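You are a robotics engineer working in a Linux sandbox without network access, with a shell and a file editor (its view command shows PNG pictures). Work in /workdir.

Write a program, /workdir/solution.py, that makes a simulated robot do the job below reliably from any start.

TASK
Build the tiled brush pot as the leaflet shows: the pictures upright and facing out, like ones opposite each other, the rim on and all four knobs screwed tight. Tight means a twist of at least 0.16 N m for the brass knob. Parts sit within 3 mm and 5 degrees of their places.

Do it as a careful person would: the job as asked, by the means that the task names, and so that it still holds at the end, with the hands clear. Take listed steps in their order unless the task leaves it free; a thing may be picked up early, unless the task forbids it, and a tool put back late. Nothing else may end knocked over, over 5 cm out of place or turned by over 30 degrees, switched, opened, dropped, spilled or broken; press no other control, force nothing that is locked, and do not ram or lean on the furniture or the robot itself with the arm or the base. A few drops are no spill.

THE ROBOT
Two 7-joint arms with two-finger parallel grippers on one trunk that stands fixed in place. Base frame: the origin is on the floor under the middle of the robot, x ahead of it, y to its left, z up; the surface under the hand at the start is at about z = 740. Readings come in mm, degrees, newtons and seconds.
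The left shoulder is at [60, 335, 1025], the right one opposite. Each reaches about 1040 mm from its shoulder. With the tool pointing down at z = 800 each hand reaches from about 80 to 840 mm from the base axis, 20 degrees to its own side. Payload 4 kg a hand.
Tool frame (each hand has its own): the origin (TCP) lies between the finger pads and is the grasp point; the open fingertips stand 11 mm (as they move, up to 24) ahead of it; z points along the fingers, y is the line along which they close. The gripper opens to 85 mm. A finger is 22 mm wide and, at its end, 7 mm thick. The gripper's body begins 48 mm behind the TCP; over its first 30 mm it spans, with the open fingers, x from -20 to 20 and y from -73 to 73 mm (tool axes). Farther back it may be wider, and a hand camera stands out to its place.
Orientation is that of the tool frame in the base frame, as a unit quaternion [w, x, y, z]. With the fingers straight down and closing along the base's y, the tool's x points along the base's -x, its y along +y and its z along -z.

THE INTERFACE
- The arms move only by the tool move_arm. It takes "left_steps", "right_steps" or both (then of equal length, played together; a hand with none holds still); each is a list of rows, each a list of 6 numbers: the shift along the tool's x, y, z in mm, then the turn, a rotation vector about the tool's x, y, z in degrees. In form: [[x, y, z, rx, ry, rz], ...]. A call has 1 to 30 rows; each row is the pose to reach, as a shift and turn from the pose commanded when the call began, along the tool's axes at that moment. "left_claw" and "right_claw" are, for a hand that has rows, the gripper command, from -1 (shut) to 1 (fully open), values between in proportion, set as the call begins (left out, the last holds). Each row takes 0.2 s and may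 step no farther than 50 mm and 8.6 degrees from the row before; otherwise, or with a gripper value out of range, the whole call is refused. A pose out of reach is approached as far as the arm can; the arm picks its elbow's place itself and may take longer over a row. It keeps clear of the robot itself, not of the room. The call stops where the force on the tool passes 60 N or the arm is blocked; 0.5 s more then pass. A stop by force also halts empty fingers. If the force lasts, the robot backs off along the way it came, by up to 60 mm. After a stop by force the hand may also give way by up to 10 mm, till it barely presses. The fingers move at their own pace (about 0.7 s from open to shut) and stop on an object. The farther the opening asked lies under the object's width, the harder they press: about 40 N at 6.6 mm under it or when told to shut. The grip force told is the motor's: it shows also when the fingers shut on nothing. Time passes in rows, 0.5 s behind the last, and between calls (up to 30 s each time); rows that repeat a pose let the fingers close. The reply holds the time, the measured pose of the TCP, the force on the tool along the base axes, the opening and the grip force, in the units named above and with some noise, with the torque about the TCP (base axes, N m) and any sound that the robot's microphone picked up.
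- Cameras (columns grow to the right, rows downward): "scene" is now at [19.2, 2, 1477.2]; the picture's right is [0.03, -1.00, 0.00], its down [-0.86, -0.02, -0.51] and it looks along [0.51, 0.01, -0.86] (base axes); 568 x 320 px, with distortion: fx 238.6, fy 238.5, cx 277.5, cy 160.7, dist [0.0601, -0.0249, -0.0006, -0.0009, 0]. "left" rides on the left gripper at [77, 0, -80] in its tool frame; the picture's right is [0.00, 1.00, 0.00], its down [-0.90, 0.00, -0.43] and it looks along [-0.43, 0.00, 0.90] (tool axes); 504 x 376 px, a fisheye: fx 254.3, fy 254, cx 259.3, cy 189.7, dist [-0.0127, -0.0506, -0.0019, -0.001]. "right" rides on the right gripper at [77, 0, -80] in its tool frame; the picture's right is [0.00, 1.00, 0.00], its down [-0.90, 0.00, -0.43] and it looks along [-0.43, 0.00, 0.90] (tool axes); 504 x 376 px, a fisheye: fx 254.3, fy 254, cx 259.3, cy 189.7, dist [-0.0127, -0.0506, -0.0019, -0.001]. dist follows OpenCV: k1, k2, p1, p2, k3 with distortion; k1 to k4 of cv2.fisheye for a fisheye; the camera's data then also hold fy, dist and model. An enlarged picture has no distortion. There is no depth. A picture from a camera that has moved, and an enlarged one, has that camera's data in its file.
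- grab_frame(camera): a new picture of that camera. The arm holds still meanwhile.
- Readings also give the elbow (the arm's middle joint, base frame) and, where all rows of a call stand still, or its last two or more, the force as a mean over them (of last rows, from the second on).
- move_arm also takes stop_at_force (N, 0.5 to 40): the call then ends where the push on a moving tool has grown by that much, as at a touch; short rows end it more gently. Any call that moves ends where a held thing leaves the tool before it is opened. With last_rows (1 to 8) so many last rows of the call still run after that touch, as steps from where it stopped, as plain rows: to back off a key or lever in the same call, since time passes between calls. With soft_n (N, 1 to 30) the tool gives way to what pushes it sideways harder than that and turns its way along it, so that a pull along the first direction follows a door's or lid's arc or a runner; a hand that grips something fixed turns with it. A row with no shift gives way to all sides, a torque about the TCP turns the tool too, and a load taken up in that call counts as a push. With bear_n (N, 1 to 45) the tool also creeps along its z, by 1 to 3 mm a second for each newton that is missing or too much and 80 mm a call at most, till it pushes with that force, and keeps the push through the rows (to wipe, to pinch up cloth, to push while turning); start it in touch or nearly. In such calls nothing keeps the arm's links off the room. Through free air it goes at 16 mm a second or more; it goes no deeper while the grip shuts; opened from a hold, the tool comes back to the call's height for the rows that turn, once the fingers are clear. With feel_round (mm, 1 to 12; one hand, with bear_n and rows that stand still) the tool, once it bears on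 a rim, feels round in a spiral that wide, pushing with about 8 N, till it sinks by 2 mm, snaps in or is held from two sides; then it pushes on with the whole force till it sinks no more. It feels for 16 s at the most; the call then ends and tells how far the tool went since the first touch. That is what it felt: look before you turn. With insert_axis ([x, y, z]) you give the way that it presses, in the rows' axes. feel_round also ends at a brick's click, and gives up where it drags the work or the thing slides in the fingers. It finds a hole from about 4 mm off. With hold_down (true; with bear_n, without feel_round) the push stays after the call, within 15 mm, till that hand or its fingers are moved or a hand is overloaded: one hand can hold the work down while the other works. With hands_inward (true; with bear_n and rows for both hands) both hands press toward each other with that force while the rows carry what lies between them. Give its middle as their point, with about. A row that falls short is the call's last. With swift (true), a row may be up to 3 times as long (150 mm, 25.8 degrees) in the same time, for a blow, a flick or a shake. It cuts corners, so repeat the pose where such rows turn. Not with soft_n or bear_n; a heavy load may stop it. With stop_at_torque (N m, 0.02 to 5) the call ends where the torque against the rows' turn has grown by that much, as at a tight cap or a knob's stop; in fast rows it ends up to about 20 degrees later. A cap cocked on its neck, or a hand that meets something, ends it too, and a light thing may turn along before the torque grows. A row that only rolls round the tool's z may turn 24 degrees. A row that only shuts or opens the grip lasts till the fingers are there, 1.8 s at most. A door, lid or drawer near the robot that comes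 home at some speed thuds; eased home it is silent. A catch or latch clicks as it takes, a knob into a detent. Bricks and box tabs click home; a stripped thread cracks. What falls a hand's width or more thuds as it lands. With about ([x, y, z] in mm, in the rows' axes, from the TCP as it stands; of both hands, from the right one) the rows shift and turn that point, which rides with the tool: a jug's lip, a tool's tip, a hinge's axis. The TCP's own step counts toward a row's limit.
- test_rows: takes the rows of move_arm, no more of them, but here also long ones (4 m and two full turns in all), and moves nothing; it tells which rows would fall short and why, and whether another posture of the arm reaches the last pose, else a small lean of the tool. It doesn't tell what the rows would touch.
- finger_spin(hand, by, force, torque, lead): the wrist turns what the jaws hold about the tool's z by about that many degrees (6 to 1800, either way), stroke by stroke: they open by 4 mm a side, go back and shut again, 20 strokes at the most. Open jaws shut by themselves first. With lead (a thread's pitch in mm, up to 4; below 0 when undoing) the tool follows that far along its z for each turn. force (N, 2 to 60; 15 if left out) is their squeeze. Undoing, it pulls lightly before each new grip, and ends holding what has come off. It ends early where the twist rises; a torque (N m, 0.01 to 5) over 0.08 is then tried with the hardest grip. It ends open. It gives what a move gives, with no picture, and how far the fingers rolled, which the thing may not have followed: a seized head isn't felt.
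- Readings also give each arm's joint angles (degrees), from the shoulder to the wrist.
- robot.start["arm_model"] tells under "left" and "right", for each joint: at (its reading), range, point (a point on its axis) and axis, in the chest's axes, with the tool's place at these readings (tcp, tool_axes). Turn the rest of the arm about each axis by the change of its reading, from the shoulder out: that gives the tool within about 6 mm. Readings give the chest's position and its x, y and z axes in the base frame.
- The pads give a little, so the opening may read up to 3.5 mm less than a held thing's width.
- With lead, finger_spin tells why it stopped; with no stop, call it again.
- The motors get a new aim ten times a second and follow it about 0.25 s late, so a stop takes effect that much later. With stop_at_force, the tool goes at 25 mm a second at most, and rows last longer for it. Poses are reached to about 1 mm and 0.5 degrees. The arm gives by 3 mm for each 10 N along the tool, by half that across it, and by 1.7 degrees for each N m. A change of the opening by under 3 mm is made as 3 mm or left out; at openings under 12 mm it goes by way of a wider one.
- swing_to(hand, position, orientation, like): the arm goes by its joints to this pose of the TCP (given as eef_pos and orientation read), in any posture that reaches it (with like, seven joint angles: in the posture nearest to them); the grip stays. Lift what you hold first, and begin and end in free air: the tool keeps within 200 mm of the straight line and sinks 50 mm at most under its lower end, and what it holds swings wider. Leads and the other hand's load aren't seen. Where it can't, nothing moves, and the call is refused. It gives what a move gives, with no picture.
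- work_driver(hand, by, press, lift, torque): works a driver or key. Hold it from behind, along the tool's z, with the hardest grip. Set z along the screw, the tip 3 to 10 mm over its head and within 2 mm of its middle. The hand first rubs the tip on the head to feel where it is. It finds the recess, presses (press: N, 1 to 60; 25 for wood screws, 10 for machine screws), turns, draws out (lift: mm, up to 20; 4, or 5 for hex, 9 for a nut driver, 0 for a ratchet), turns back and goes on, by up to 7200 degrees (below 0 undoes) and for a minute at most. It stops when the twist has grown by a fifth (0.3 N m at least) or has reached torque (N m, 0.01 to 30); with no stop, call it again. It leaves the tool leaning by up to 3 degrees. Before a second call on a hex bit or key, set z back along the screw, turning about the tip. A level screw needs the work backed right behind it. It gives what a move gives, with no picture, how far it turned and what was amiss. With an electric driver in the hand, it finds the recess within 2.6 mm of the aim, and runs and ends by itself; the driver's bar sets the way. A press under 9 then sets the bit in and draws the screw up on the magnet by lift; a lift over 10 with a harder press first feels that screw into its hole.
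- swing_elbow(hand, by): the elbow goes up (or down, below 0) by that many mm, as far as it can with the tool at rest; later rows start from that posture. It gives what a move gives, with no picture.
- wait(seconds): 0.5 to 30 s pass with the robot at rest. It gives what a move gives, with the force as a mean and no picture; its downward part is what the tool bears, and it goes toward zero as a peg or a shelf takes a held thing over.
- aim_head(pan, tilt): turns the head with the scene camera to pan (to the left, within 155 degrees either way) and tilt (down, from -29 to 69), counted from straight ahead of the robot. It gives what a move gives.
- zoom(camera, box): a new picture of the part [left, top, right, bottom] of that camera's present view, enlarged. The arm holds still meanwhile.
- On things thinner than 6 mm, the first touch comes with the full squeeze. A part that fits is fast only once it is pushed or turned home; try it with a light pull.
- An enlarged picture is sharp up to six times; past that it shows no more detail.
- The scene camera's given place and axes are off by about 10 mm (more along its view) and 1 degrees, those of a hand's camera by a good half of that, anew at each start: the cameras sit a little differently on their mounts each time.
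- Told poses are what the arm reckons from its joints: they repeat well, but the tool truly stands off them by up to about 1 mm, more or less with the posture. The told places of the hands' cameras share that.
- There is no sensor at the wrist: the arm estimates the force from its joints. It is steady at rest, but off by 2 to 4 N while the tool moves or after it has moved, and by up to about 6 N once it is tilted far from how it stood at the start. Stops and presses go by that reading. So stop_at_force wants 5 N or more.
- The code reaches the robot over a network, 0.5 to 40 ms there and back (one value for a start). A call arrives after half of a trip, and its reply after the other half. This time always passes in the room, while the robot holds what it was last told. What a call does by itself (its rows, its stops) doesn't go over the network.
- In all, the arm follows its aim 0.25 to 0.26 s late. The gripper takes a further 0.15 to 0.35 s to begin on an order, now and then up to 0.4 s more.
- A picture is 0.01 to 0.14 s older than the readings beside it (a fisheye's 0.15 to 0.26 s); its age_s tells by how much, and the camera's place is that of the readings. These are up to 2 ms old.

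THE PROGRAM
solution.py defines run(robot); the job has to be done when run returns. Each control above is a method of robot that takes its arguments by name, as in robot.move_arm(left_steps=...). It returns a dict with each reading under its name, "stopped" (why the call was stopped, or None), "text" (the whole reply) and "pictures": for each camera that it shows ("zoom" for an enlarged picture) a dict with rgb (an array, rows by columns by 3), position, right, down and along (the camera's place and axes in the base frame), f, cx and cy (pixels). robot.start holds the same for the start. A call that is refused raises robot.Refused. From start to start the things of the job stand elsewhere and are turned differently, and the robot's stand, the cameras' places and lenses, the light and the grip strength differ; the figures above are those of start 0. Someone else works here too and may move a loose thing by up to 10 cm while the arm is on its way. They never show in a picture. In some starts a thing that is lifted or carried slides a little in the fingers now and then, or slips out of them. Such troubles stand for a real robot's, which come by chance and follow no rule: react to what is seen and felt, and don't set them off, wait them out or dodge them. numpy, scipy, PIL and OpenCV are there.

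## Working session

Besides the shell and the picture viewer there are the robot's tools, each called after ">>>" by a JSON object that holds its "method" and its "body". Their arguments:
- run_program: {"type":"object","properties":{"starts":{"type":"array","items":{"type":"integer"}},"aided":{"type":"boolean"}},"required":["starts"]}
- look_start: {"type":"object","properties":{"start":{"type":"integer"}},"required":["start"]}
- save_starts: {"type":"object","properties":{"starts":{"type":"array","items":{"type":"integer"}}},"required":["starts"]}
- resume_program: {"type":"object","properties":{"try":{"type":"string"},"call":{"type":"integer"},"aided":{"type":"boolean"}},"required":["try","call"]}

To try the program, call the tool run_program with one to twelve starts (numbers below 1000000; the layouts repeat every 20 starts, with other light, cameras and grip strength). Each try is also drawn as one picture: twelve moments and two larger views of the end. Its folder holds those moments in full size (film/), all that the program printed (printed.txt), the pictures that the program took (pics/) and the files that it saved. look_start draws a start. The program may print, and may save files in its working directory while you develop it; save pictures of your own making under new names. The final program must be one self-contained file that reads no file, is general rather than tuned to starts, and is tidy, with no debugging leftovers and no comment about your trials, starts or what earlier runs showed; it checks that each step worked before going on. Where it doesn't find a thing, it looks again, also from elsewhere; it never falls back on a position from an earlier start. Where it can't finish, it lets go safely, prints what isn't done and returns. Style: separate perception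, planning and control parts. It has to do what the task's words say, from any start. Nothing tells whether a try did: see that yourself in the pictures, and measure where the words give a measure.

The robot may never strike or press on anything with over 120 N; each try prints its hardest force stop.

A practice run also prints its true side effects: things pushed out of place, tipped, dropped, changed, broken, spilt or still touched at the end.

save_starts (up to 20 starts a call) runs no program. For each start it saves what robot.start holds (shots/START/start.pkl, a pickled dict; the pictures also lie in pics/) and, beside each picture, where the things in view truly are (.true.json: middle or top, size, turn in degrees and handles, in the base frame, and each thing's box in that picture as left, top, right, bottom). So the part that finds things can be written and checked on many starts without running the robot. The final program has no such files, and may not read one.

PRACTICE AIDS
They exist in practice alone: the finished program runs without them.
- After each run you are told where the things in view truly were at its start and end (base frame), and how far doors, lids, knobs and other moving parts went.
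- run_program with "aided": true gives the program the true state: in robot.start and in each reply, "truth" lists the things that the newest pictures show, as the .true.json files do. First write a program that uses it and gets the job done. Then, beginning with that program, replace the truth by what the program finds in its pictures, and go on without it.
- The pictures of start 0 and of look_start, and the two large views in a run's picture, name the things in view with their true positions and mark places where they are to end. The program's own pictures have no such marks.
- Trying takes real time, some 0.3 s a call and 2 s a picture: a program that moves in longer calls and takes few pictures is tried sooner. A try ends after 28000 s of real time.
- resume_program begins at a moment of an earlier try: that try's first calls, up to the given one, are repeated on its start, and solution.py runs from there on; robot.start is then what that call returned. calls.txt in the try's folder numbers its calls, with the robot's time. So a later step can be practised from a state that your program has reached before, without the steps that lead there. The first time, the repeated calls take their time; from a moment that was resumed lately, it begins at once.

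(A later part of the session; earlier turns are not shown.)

View /tmp/m.png

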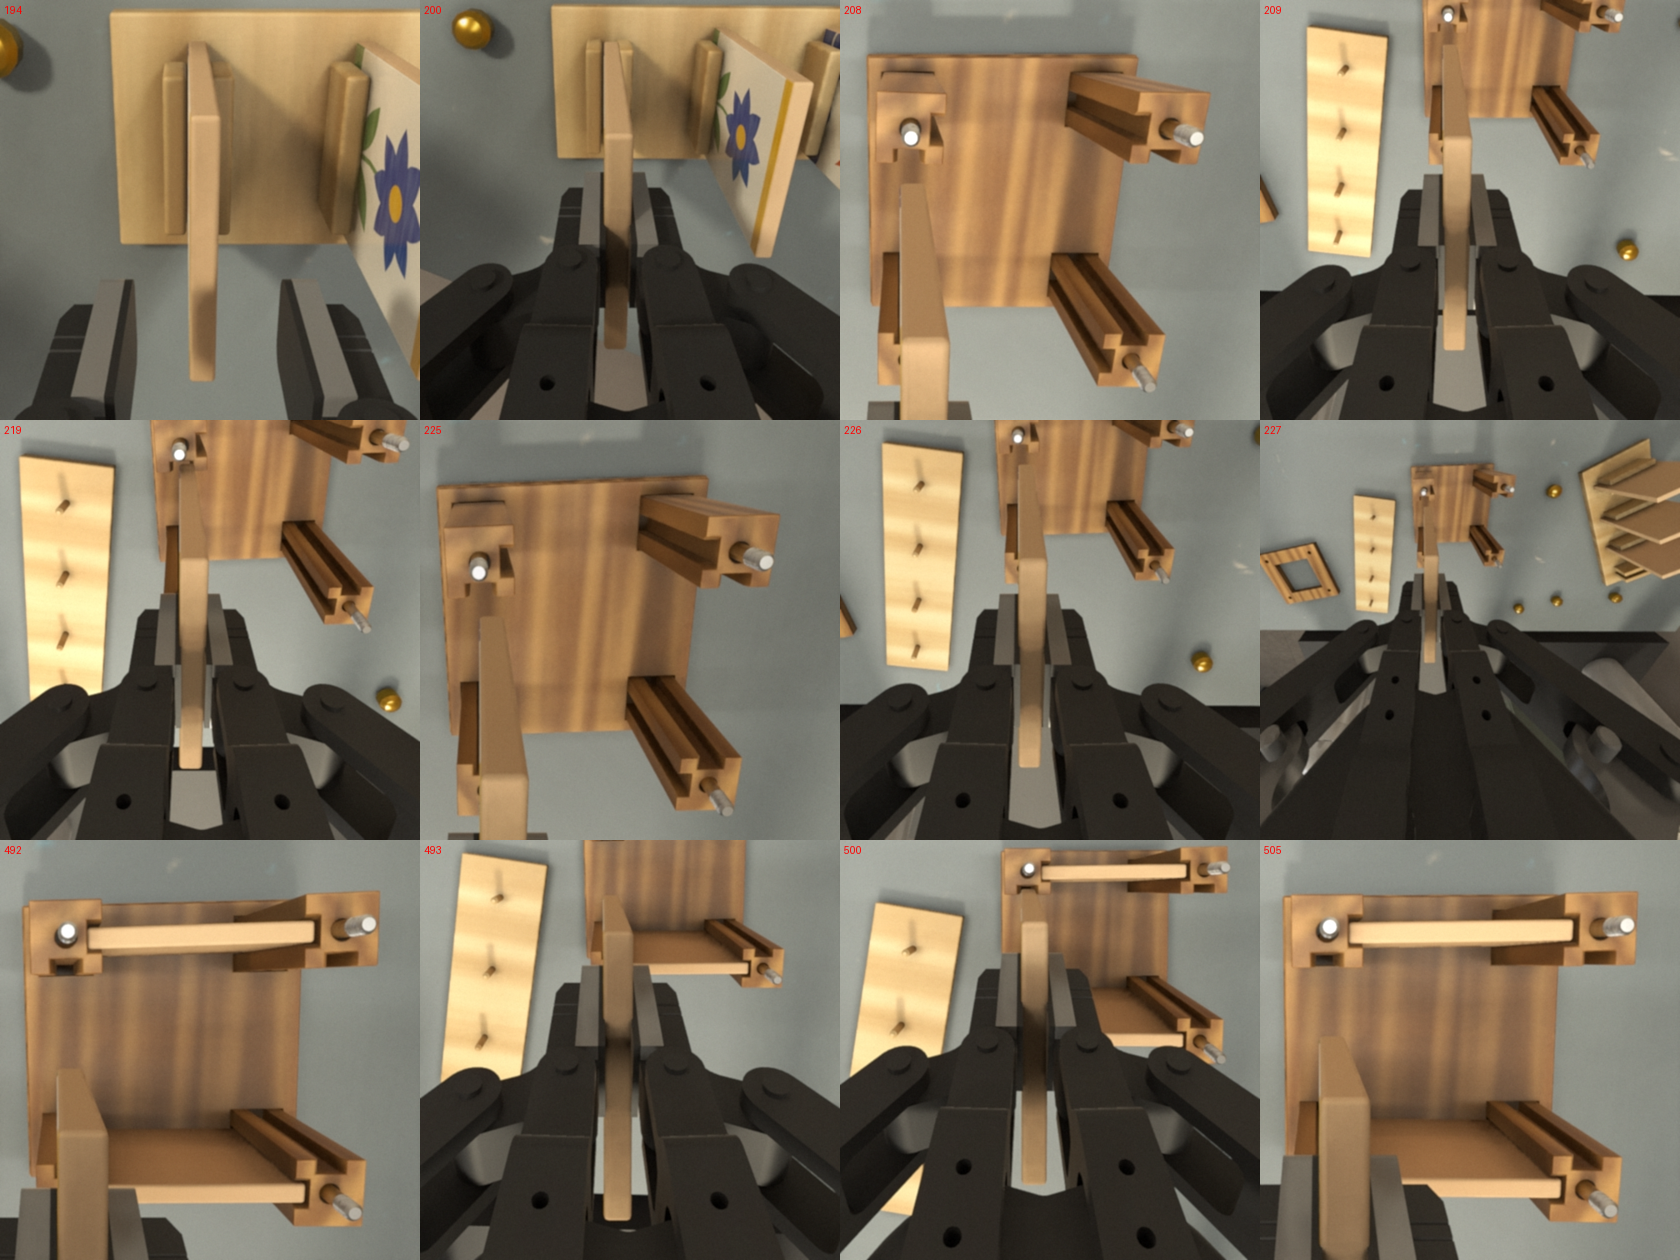

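```bash
cd /workdir && cmp solution.py final_b.py && echo same && wc -l solution.py && ls runs | tail -8
```

```text
same
2522 solution.py
043_start77
044_start80
044_start81
044_start91
044_start95
044_start96
044_start97
045_start96
```

>>> {"method": "run_program", "body": {"starts": [116,83,85,86,87,89]}}

```text
start 116: the program ran to its end; ended at 1966 s after 825 calls; force stops 0; side effects: none; picture: runs/046_start116/film.png
truly, at the start (base frame, mm): pot base middle [506.0, 100.0, 809.0], turned 180.0 degrees; grooved post middle [303.0, 259.0, 804.0], turned -97.0 degrees; tall fish tile middle [393.0, -252.0, 802.0], turned -60.0 degrees; grooved post middle [364.0, 251.0, 804.0], turned -7.0 degrees; tall flower tile middle [446.0, -221.0, 802.0], turned -60.0 degrees; grooved post middle [426.0, 243.0, 804.0], turned -97.0 degrees; tall fish tile middle [500.0, -190.0, 802.0], turned -60.0 degrees; grooved post middle [487.0, 235.0, 804.0], turned 173.0 degrees; tall flower tile middle [554.0, -159.0, 802.0], turned -60.0 degrees; square rim middle [362.0, 399.0, 746.0], turned 13.0 degrees; brass knob middle [299.0, -139.0, 749.0], turned -63.0 degrees; brass knob middle [529.0, -67.0, 749.0], turned 21.0 degrees; brass knob middle [278.0, -62.0, 749.0], turned -53.0 degrees; brass knob middle [309.0, -261.0, 749.0], turned -144.0 degrees; tile rack middle [473.0, -205.0, 759.0], turned -60.0 degrees; leaflet middle [745.0, -34.0, 873.0], turned -89.0 degrees
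truly, at the end (base frame, mm): pot base middle [507.0, 92.0, 809.0], turned 178.0 degrees; grooved post middle [465.0, 139.0, 804.0], turned -93.0 degrees; grooved post middle [550.0, 45.0, 804.0], turned 88.0 degrees; tall flower tile middle [552.0, 91.0, 807.0], turned 88.0 degrees; grooved post middle [460.0, 49.0, 804.0], turned -4.0 degrees; tall fish tile middle [506.0, 47.0, 807.0], turned -2.0 degrees; grooved post middle [554.0, 135.0, 804.0], turned 178.0 degrees; tall flower tile middle [463.0, 94.0, 807.0], turned -93.0 degrees; square rim middle [508.0, 91.0, 863.0], turned -3.0 degrees; brass knob middle [464.0, 139.0, 878.0], turned -58.0 degrees; brass knob middle [461.0, 49.0, 878.0], turned -9.0 degrees; brass knob middle [554.0, 135.0, 878.0], turned -28.0 degrees; brass knob middle [550.0, 45.0, 878.0], turned -119.0 degrees; unfired yellow dish middle [371.0, 640.0, 750.0], turned -95.0 degrees; unfired yellow dish middle [284.0, 640.0, 750.0], turned -83.0 degrees; unfired teal cup middle [369.0, 730.0, 762.0], turned -95.0 degrees
The pot is built; its knobs bore twists of [0.3, 0.26, 0.3, 0.26] N m.

start 83: the program ran to its end; ended at 2026 s after 883 calls; force stops 0; side effects: none; picture: runs/046_start83/film.png
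truly, at the start (base frame, mm): pot base middle [454.0, 84.0, 809.0], turned -89.0 degrees; grooved post middle [447.0, 227.0, 804.0], turned -94.0 degrees; tall fish tile middle [487.0, -241.0, 802.0], turned -86.0 degrees; grooved post middle [509.0, 222.0, 804.0], turned -4.0 degrees; tall flower tile middle [548.0, -236.0, 802.0], turned -86.0 degrees; grooved post middle [571.0, 218.0, 804.0], turned -94.0 degrees; tall fish tile middle [610.0, -231.0, 802.0], turned -86.0 degrees; grooved post middle [633.0, 213.0, 804.0], turned 176.0 degrees; tall flower tile middle [672.0, -226.0, 802.0], turned -86.0 degrees; square rim middle [663.0, 32.0, 746.0], turned 169.0 degrees; brass knob middle [790.0, -244.0, 749.0], turned -178.0 degrees; brass knob middle [421.0, -14.0, 749.0], turned -52.0 degrees; brass knob middle [706.0, -332.0, 749.0], turned -102.0 degrees; brass knob middle [578.0, -104.0, 749.0], turned 175.0 degrees; peg stand middle [540.0, 220.0, 757.0], turned -94.0 degrees; tile rack middle [579.0, -234.0, 759.0], turned -86.0 degrees
truly, at the end (base frame, mm): pot base middle [449.0, 85.0, 809.0], turned -94.0 degrees; grooved post middle [407.0, 134.0, 804.0], turned -95.0 degrees; tall fish tile middle [494.0, 82.0, 807.0], turned 86.0 degrees; grooved post middle [401.0, 44.0, 804.0], turned -4.0 degrees; tall flower tile middle [445.0, 41.0, 807.0], turned -5.0 degrees; grooved post middle [498.0, 127.0, 804.0], turned 176.0 degrees; tall fish tile middle [404.0, 89.0, 807.0], turned -94.0 degrees; grooved post middle [491.0, 37.0, 804.0], turned 86.0 degrees; tall flower tile middle [453.0, 130.0, 807.0], turned 175.0 degrees; square rim middle [449.0, 86.0, 863.0], turned 176.0 degrees; brass knob middle [408.0, 134.0, 878.0], turned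 -125.0 degrees; brass knob middle [491.0, 37.0, 878.0], turned -36.0 degrees; brass knob middle [401.0, 44.0, 878.0], turned -62.0 degrees; brass knob middle [497.0, 127.0, 878.0], turned -177.0 degrees; unfired yellow dish middle [434.0, 590.0, 750.0], turned -83.0 degrees; unfired yellow dish middle [521.0, 590.0, 750.0], turned -95.0 degrees
The pot is built; its knobs bore twists of [0.26, 0.26, 0.26, 0.26] N m.

start 85: the program ran to its end; ended at 1908 s after 807 calls; force stops 0; side effects: none; picture: runs/046_start85/film.png
truly, at the start (base frame, mm): pot base middle [468.0, -141.0, 809.0], turned -176.0 degrees; grooved post middle [382.0, 62.0, 804.0], turned -111.0 degrees; tall fish tile middle [426.0, -306.0, 802.0], turned -89.0 degrees; grooved post middle [441.0, 41.0, 804.0], turned -21.0 degrees; tall flower tile middle [488.0, -305.0, 802.0], turned -89.0 degrees; grooved post middle [499.0, 19.0, 804.0], turned -111.0 degrees; tall fish tile middle [550.0, -304.0, 802.0], turned -89.0 degrees; grooved post middle [557.0, -3.0, 804.0], turned 159.0 degrees; tall flower tile middle [612.0, -303.0, 802.0], turned -89.0 degrees; square rim middle [432.0, 276.0, 746.0], turned -37.0 degrees; brass knob middle [551.0, -480.0, 749.0], turned 73.0 degrees; brass knob middle [578.0, -431.0, 749.0], turned -154.0 degrees; brass knob middle [447.0, -509.0, 749.0], turned 159.0 degrees; brass knob middle [667.0, -458.0, 749.0], turned 129.0 degrees; peg stand middle [470.0, 30.0, 757.0], turned -111.0 degrees; tile rack middle [519.0, -305.0, 759.0], turned -89.0 degrees
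truly, at the end (base frame, mm): pot base middle [465.0, -140.0, 809.0], turned -178.0 degrees; grooved post middle [508.0, -93.0, 804.0], turned -178.0 degrees; tall fish tile middle [510.0, -139.0, 807.0], turned 92.0 degrees; grooved post middle [421.0, -187.0, 804.0], turned 2.0 degrees; tall flower tile middle [464.0, -95.0, 807.0], turned -178.0 degrees; grooved post middle [418.0, -96.0, 804.0], turned -88.0 degrees; tall fish tile middle [419.0, -141.0, 807.0], turned -88.0 degrees; grooved post middle [512.0, -183.0, 804.0], turned 92.0 degrees; tall flower tile middle [466.0, -185.0, 807.0], turned 2.0 degrees; square rim middle [465.0, -139.0, 863.0], turned -87.0 degrees; brass knob middle [421.0, -187.0, 878.0], turned 95.0 degrees; brass knob middle [418.0, -97.0, 878.0], turned -150.0 degrees; brass knob middle [511.0, -183.0, 878.0], turned 178.0 degrees; brass knob middle [508.0, -93.0, 878.0], turned 145.0 degrees; unfired teal cup middle [469.0, 580.0, 762.0], turned -95.0 degrees; unfired yellow dish middle [384.0, 490.0, 750.0], turned -83.0 degrees
The pot is built; its knobs bore twists of [0.3, 0.3, 0.3, 0.3] N m.

start 86: the program ran to its end; ended at 2039 s after 831 calls; force stops 0; side effects: none; picture: runs/046_start86/film.png
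truly, at the start (base frame, mm): pot base middle [507.0, 83.0, 809.0], turned 172.0 degrees; grooved post middle [367.0, 316.0, 804.0], turned -122.0 degrees; tall fish tile middle [425.0, -122.0, 802.0], turned -98.0 degrees; grooved post middle [419.0, 283.0, 804.0], turned -32.0 degrees; tall flower tile middle [487.0, -131.0, 802.0], turned -98.0 degrees; grooved post middle [472.0, 250.0, 804.0], turned -122.0 degrees; tall fish tile middle [548.0, -140.0, 802.0], turned -98.0 degrees; grooved post middle [525.0, 218.0, 804.0], turned 148.0 degrees; tall flower tile middle [609.0, -149.0, 802.0], turned -98.0 degrees; square rim middle [655.0, 428.0, 746.0], turned -87.0 degrees; brass knob middle [481.0, -20.0, 749.0], turned -178.0 degrees; brass knob middle [624.0, -325.0, 749.0], turned -12.0 degrees; brass knob middle [680.0, -184.0, 749.0], turned -63.0 degrees; brass knob middle [354.0, -182.0, 749.0], turned 109.0 degrees; tile rack middle [517.0, -135.0, 759.0], turned -98.0 degrees; peg stand middle [446.0, 267.0, 757.0], turned -122.0 degrees
truly, at the end (base frame, mm): pot base middle [506.0, 91.0, 809.0], turned 170.0 degrees; grooved post middle [558.0, 128.0, 804.0], turned 170.0 degrees; tall fish tile middle [514.0, 135.0, 807.0], turned 170.0 degrees; grooved post middle [454.0, 55.0, 804.0], turned -10.0 degrees; tall flower tile middle [550.0, 83.0, 807.0], turned 81.0 degrees; grooved post middle [470.0, 143.0, 804.0], turned -100.0 degrees; tall fish tile middle [498.0, 47.0, 807.0], turned -10.0 degrees; grooved post middle [543.0, 39.0, 804.0], turned 80.0 degrees; tall flower tile middle [462.0, 99.0, 807.0], turned -100.0 degrees; square rim middle [506.0, 91.0, 863.0], turned -100.0 degrees; brass knob middle [470.0, 143.0, 878.0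], turned -163.0 degrees; brass knob middle [543.0, 40.0, 878.0], turned -12.0 degrees; brass knob middle [454.0, 55.0, 878.0], turned -72.0 degrees; brass knob middle [558.0, 128.0, 878.0], turned 110.0 degrees; unfired yellow dish middle [384.0, 640.0, 750.0], turned -83.0 degrees; unfired yellow dish middle [471.0, 640.0, 750.0], turned -95.0 degrees
The pot is built; its knobs bore twists of [0.3, 0.3, 0.3, 0.26] N m.

start 87: the program ran to its end; ended at 2059 s after 844 calls; force stops 0; side effects: none; picture: runs/046_start87/film.png
truly, at the start (base frame, mm): pot base middle [523.0, -19.0, 809.0], turned -7.0 degrees; grooved post middle [372.0, 270.0, 804.0], turned -114.0 degrees; tall fish tile middle [471.0, -223.0, 802.0], turned -91.0 degrees; grooved post middle [429.0, 245.0, 804.0], turned -24.0 degrees; tall flower tile middle [533.0, -224.0, 802.0], turned -91.0 degrees; grooved post middle [485.0, 219.0, 804.0], turned -114.0 degrees; tall fish tile middle [595.0, -225.0, 802.0], turned -91.0 degrees; grooved post middle [542.0, 194.0, 804.0], turned 156.0 degrees; tall flower tile middle [657.0, -225.0, 802.0], turned -91.0 degrees; square rim middle [583.0, 412.0, 746.0], turned 160.0 degrees; brass knob middle [636.0, -328.0, 749.0], turned 133.0 degrees; brass knob middle [403.0, -276.0, 749.0], turned -176.0 degrees; brass knob middle [404.0, -77.0, 749.0], turned 55.0 degrees; brass knob middle [782.0, -395.0, 749.0], turned 108.0 degrees; peg stand middle [457.0, 232.0, 757.0], turned -114.0 degrees; tile rack middle [564.0, -224.0, 759.0], turned -91.0 degrees
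truly, at the end (base frame, mm): pot base middle [524.0, -24.0, 809.0], turned -12.0 degrees; grooved post middle [578.0, 10.0, 804.0], turned 168.0 degrees; tall fish tile middle [568.0, -34.0, 807.0], turned 78.0 degrees; grooved post middle [470.0, -58.0, 804.0], turned -12.0 degrees; tall flower tile middle [534.0, 20.0, 807.0], turned 167.0 degrees; grooved post middle [490.0, 30.0, 804.0], turned -103.0 degrees; tall fish tile middle [480.0, -13.0, 807.0], turned -103.0 degrees; grooved post middle [559.0, -77.0, 804.0], turned 78.0 degrees; tall flower tile middle [514.0, -67.0, 807.0], turned -13.0 degrees; square rim middle [524.0, -24.0, 863.0], turned 78.0 degrees; brass knob middle [489.0, 30.0, 878.0], turned 171.0 degrees; brass knob middle [558.0, -77.0, 878.0], turned -171.0 degrees; brass knob middle [470.0, -58.0, 878.0], turned 4.0 degrees; brass knob middle [577.0, 11.0, 878.0], turned 138.0 degrees; unfired yellow dish middle [384.0, 590.0, 750.0], turned -83.0 degrees; unfired yellow dish middle [471.0, 590.0, 750.0], turned -95.0 degrees
Looking again: the fingers did not shut on the knob.
The pot is built; its knobs bore twists of [0.3, 0.3, 0.3, 0.3] N m.

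start 89: the program ran to its end; ended at 2190 s after 938 calls; force stops 0; side effects: none; picture: runs/046_start89/film.png
truly, at the start (base frame, mm): pot base middle [540.0, -100.0, 809.0], turned -70.0 degrees; grooved post middle [528.0, 92.0, 804.0], turned -70.0 degrees; tall fish tile middle [433.0, -273.0, 802.0], turned -92.0 degrees; grooved post middle [586.0, 113.0, 804.0], turned 20.0 degrees; tall flower tile middle [495.0, -275.0, 802.0], turned -92.0 degrees; grooved post middle [645.0, 134.0, 804.0], turned -70.0 degrees; tall fish tile middle [557.0, -277.0, 802.0], turned -92.0 degrees; grooved post middle [703.0, 155.0, 804.0], turned -160.0 degrees; tall flower tile middle [619.0, -279.0, 802.0], turned -92.0 degrees; square rim middle [478.0, 340.0, 746.0], turned 13.0 degrees; brass knob middle [455.0, -419.0, 749.0], turned -94.0 degrees; brass knob middle [653.0, -389.0, 749.0], turned -149.0 degrees; brass knob middle [618.0, -471.0, 749.0], turned 42.0 degrees; brass knob middle [386.0, -505.0, 749.0], turned 51.0 degrees; peg stand middle [616.0, 123.0, 757.0], turned -70.0 degrees; tile rack middle [526.0, -276.0, 759.0], turned -92.0 degrees
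truly, at the end (base frame, mm): pot base middle [537.0, -101.0, 809.0], turned -69.0 degrees; grooved post middle [510.0, -159.0, 804.0], turned 21.0 degrees; tall fish tile middle [579.0, -86.0, 807.0], turned 111.0 degrees; grooved post middle [595.0, -128.0, 804.0], turned 110.0 degrees; tall flower tile middle [522.0, -59.0, 807.0], turned -160.0 degrees; grooved post middle [564.0, -44.0, 804.0], turned -159.0 degrees; tall fish tile middle [495.0, -117.0, 807.0], turned -70.0 degrees; grooved post middle [479.0, -75.0, 804.0], turned -70.0 degrees; tall flower tile middle [552.0, -143.0, 807.0], turned 20.0 degrees; square rim middle [537.0, -101.0, 863.0], turned -69.0 degrees; brass knob middle [595.0, -128.0, 878.0], turned -102.0 degrees; brass knob middle [511.0, -159.0, 878.0], turned -143.0 degrees; brass knob middle [479.0, -75.0, 878.0], turned 46.0 degrees; brass knob middle [563.0, -43.0, 878.0], turned 75.0 degrees; unfired yellow dish middle [434.0, 490.0, 750.0], turned -83.0 degrees; unfired teal cup middle [519.0, 580.0, 762.0], turned -95.0 degrees
Looking again: the rim slipped out of the fingers.
Looking again: the knob slipped out of the fingers.
The pot is built; its knobs bore twists of [0.3, 0.3, 0.3, 0.3] N m.
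```

View /workdir/runs/046_start116/film.png

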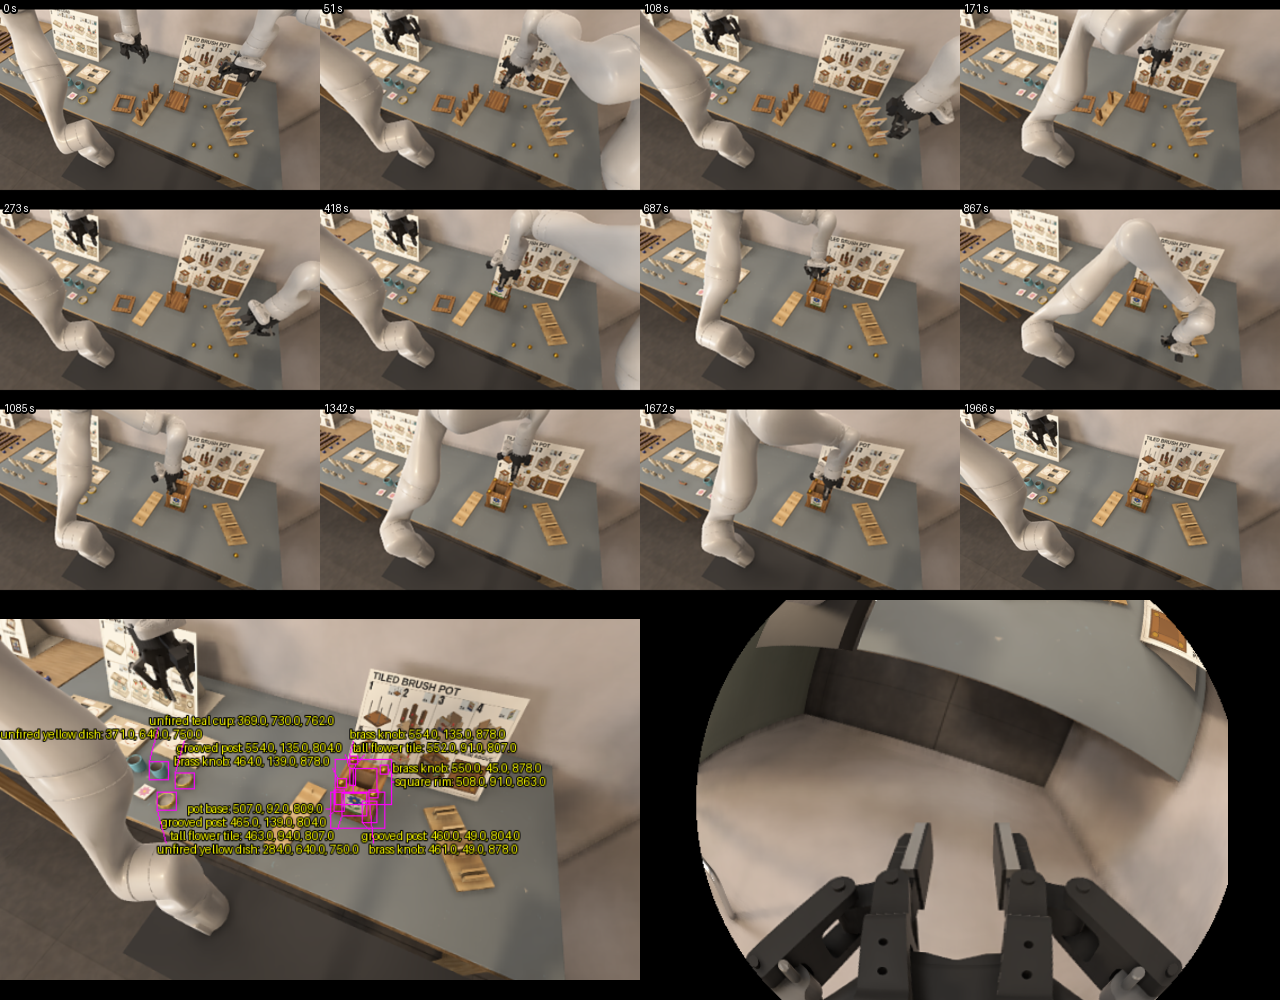

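View /workdir/runs/046_start89/film.png

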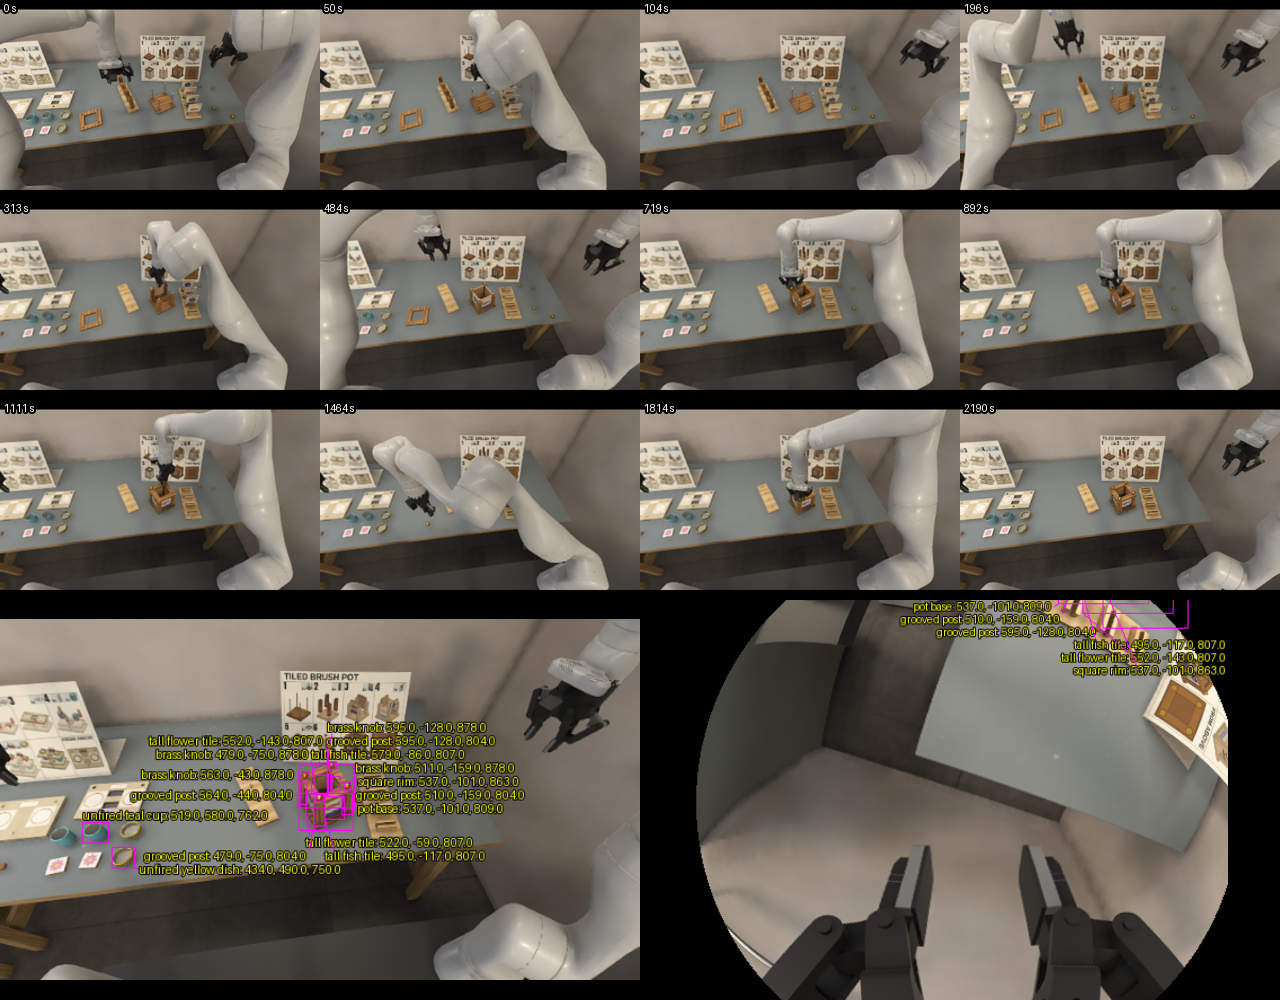

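```bash
cd /workdir && ls runs/046_start89 runs/046_start89/film && cat ev.sh
```

```text
runs/046_start89:
calls.txt
film
film.png
pics
printed.txt
solution.py

runs/046_start89/film:
00_0s.png
01_50s.png
02_104s.png
03_196s.png
04_313s.png
05_484s.png
06_719s.png
07_892s.png
08_1111s.png
09_1464s.png
10_1814s.png
11_2190s.png
#!/bin/bash
grep -v "fit#" runs/$1/log.txt | grep "TAG\|PRINT\|set_right\|put_down\|REC\|GAP.*False\|> pick\|test_rows\|swing_" | cut -c1-${2:-200}
```

```bash
cd /workdir && cat mont.py; ls runs/046_start116/pics | grep png | wc -l; ls runs/046_start116/pics | grep png | tail -30; grep -n "" runs/046_start116/calls.txt | tail -12 | cut -c1-200
```

```text
import sys
from PIL import Image, ImageDraw
run, out, cols = sys.argv[1], sys.argv[2], int(sys.argv[3])
ids = sys.argv[4:]
W=420
ims=[]
for i in ids:
    im=Image.open(f'runs/{run}/pics/{int(i):03d}_zoom.png').convert('RGB')
    s=W/max(im.size)
    im=im.resize((int(im.width*s),int(im.height*s)))
    ImageDraw.Draw(im).text((4,4),i,fill=(255,0,0))
    ims.append(im)
H=max(im.height for im in ims)
rows=(len(ims)+cols-1)//cols
M=Image.new('RGB',(W*cols,H*rows))
for k,im in enumerate(ims): M.paste(im,((k%cols)*W,(k//cols)*H))
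M.save(out)
121
558_zoom.png
583_zoom.png
584_zoom.png
616_zoom.png
621_zoom.png
628_zoom.png
629_zoom.png
638_zoom.png
639_zoom.png
682_zoom.png
683_zoom.png
711_zoom.png
712_zoom.png
721_zoom.png
722_zoom.png
752_zoom.png
757_zoom.png
763_zoom.png
764_zoom.png
769_zoom.png
773_zoom.png
774_zoom.png
782_zoom.png
783_zoom.png
822_zoom.png
823_zoom.png
852_zoom.png
853_zoom.png
862_zoom.png
863_zoom.png
814:814 1913.5 s move_arm
815:815 1914.7 s move_arm
816:816 1916.0 s move_arm
817:817 1917.1 s move_arm
818:818 1918.4 s move_arm
819:819 1931.1 s finger_spin
820:820 1943.8 s finger_spin
821:821 1956.5 s finger_spin
822:822 1957.6 s move_arm
823:823 1958.9 s move_arm
824:824 1960.4 s move_arm
825:825 1965.7 s move_arm
```

```bash
cd /workdir && ls runs/046_start116/pics | grep png | tr '\n' ' '; python mont.py 046_start116 m.png 4 583 584 682 683 822 823 862 863
```

```text
000_left.png 000_right.png 000_scene.png 006_zoom.png 008_zoom.png 011_zoom.png 013_zoom.png 019_zoom.png 021_zoom.png 023_zoom.png 026_zoom.png 030_zoom.png 032_zoom.png 035_zoom.png 037_zoom.png 040_zoom.png 048_zoom.png 051_zoom.png 053_zoom.png 056_zoom.png 058_zoom.png 067_zoom.png 068_zoom.png 069_zoom.png 070_zoom.png 074_zoom.png 075_zoom.png 076_zoom.png 077_zoom.png 086_zoom.png 092_zoom.png 095_zoom.png 096_zoom.png 109_zoom.png 114_zoom.png 120_zoom.png 123_zoom.png 124_zoom.png 138_zoom.png 143_zoom.png 148_zoom.png 153_zoom.png 154_zoom.png 166_zoom.png 171_zoom.png 176_zoom.png 183_zoom.png 184_zoom.png 197_zoom.png 204_zoom.png 209_zoom.png 217_zoom.png 218_zoom.png 232_zoom.png 234_zoom.png 239_zoom.png 247_zoom.png 248_zoom.png 263_zoom.png 265_zoom.png 271_zoom.png 278_zoom.png 279_zoom.png 295_zoom.png 300_zoom.png 305_zoom.png 312_zoom.png 313_zoom.png 329_zoom.png 335_zoom.png 340_zoom.png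 346_zoom.png 347_zoom.png 360_zoom.png 364_zoom.png 370_zoom.png 376_zoom.png 377_zoom.png 385_zoom.png 386_zoom.png 429_zoom.png 430_zoom.png 460_zoom.png 461_zoom.png 492_zoom.png 498_zoom.png 504_zoom.png 505_zoom.png 515_zoom.png 516_zoom.png 557_zoom.png 558_zoom.png 583_zoom.png 584_zoom.png 616_zoom.png 621_zoom.png 628_zoom.png 629_zoom.png 638_zoom.png 639_zoom.png 682_zoom.png 683_zoom.png 711_zoom.png 712_zoom.png 721_zoom.png 722_zoom.png 752_zoom.png 757_zoom.png 763_zoom.png 764_zoom.png 769_zoom.png 773_zoom.png 774_zoom.png 782_zoom.png 783_zoom.png 822_zoom.png 823_zoom.png 852_zoom.png 853_zoom.png 862_zoom.png 863_zoom.png 
```

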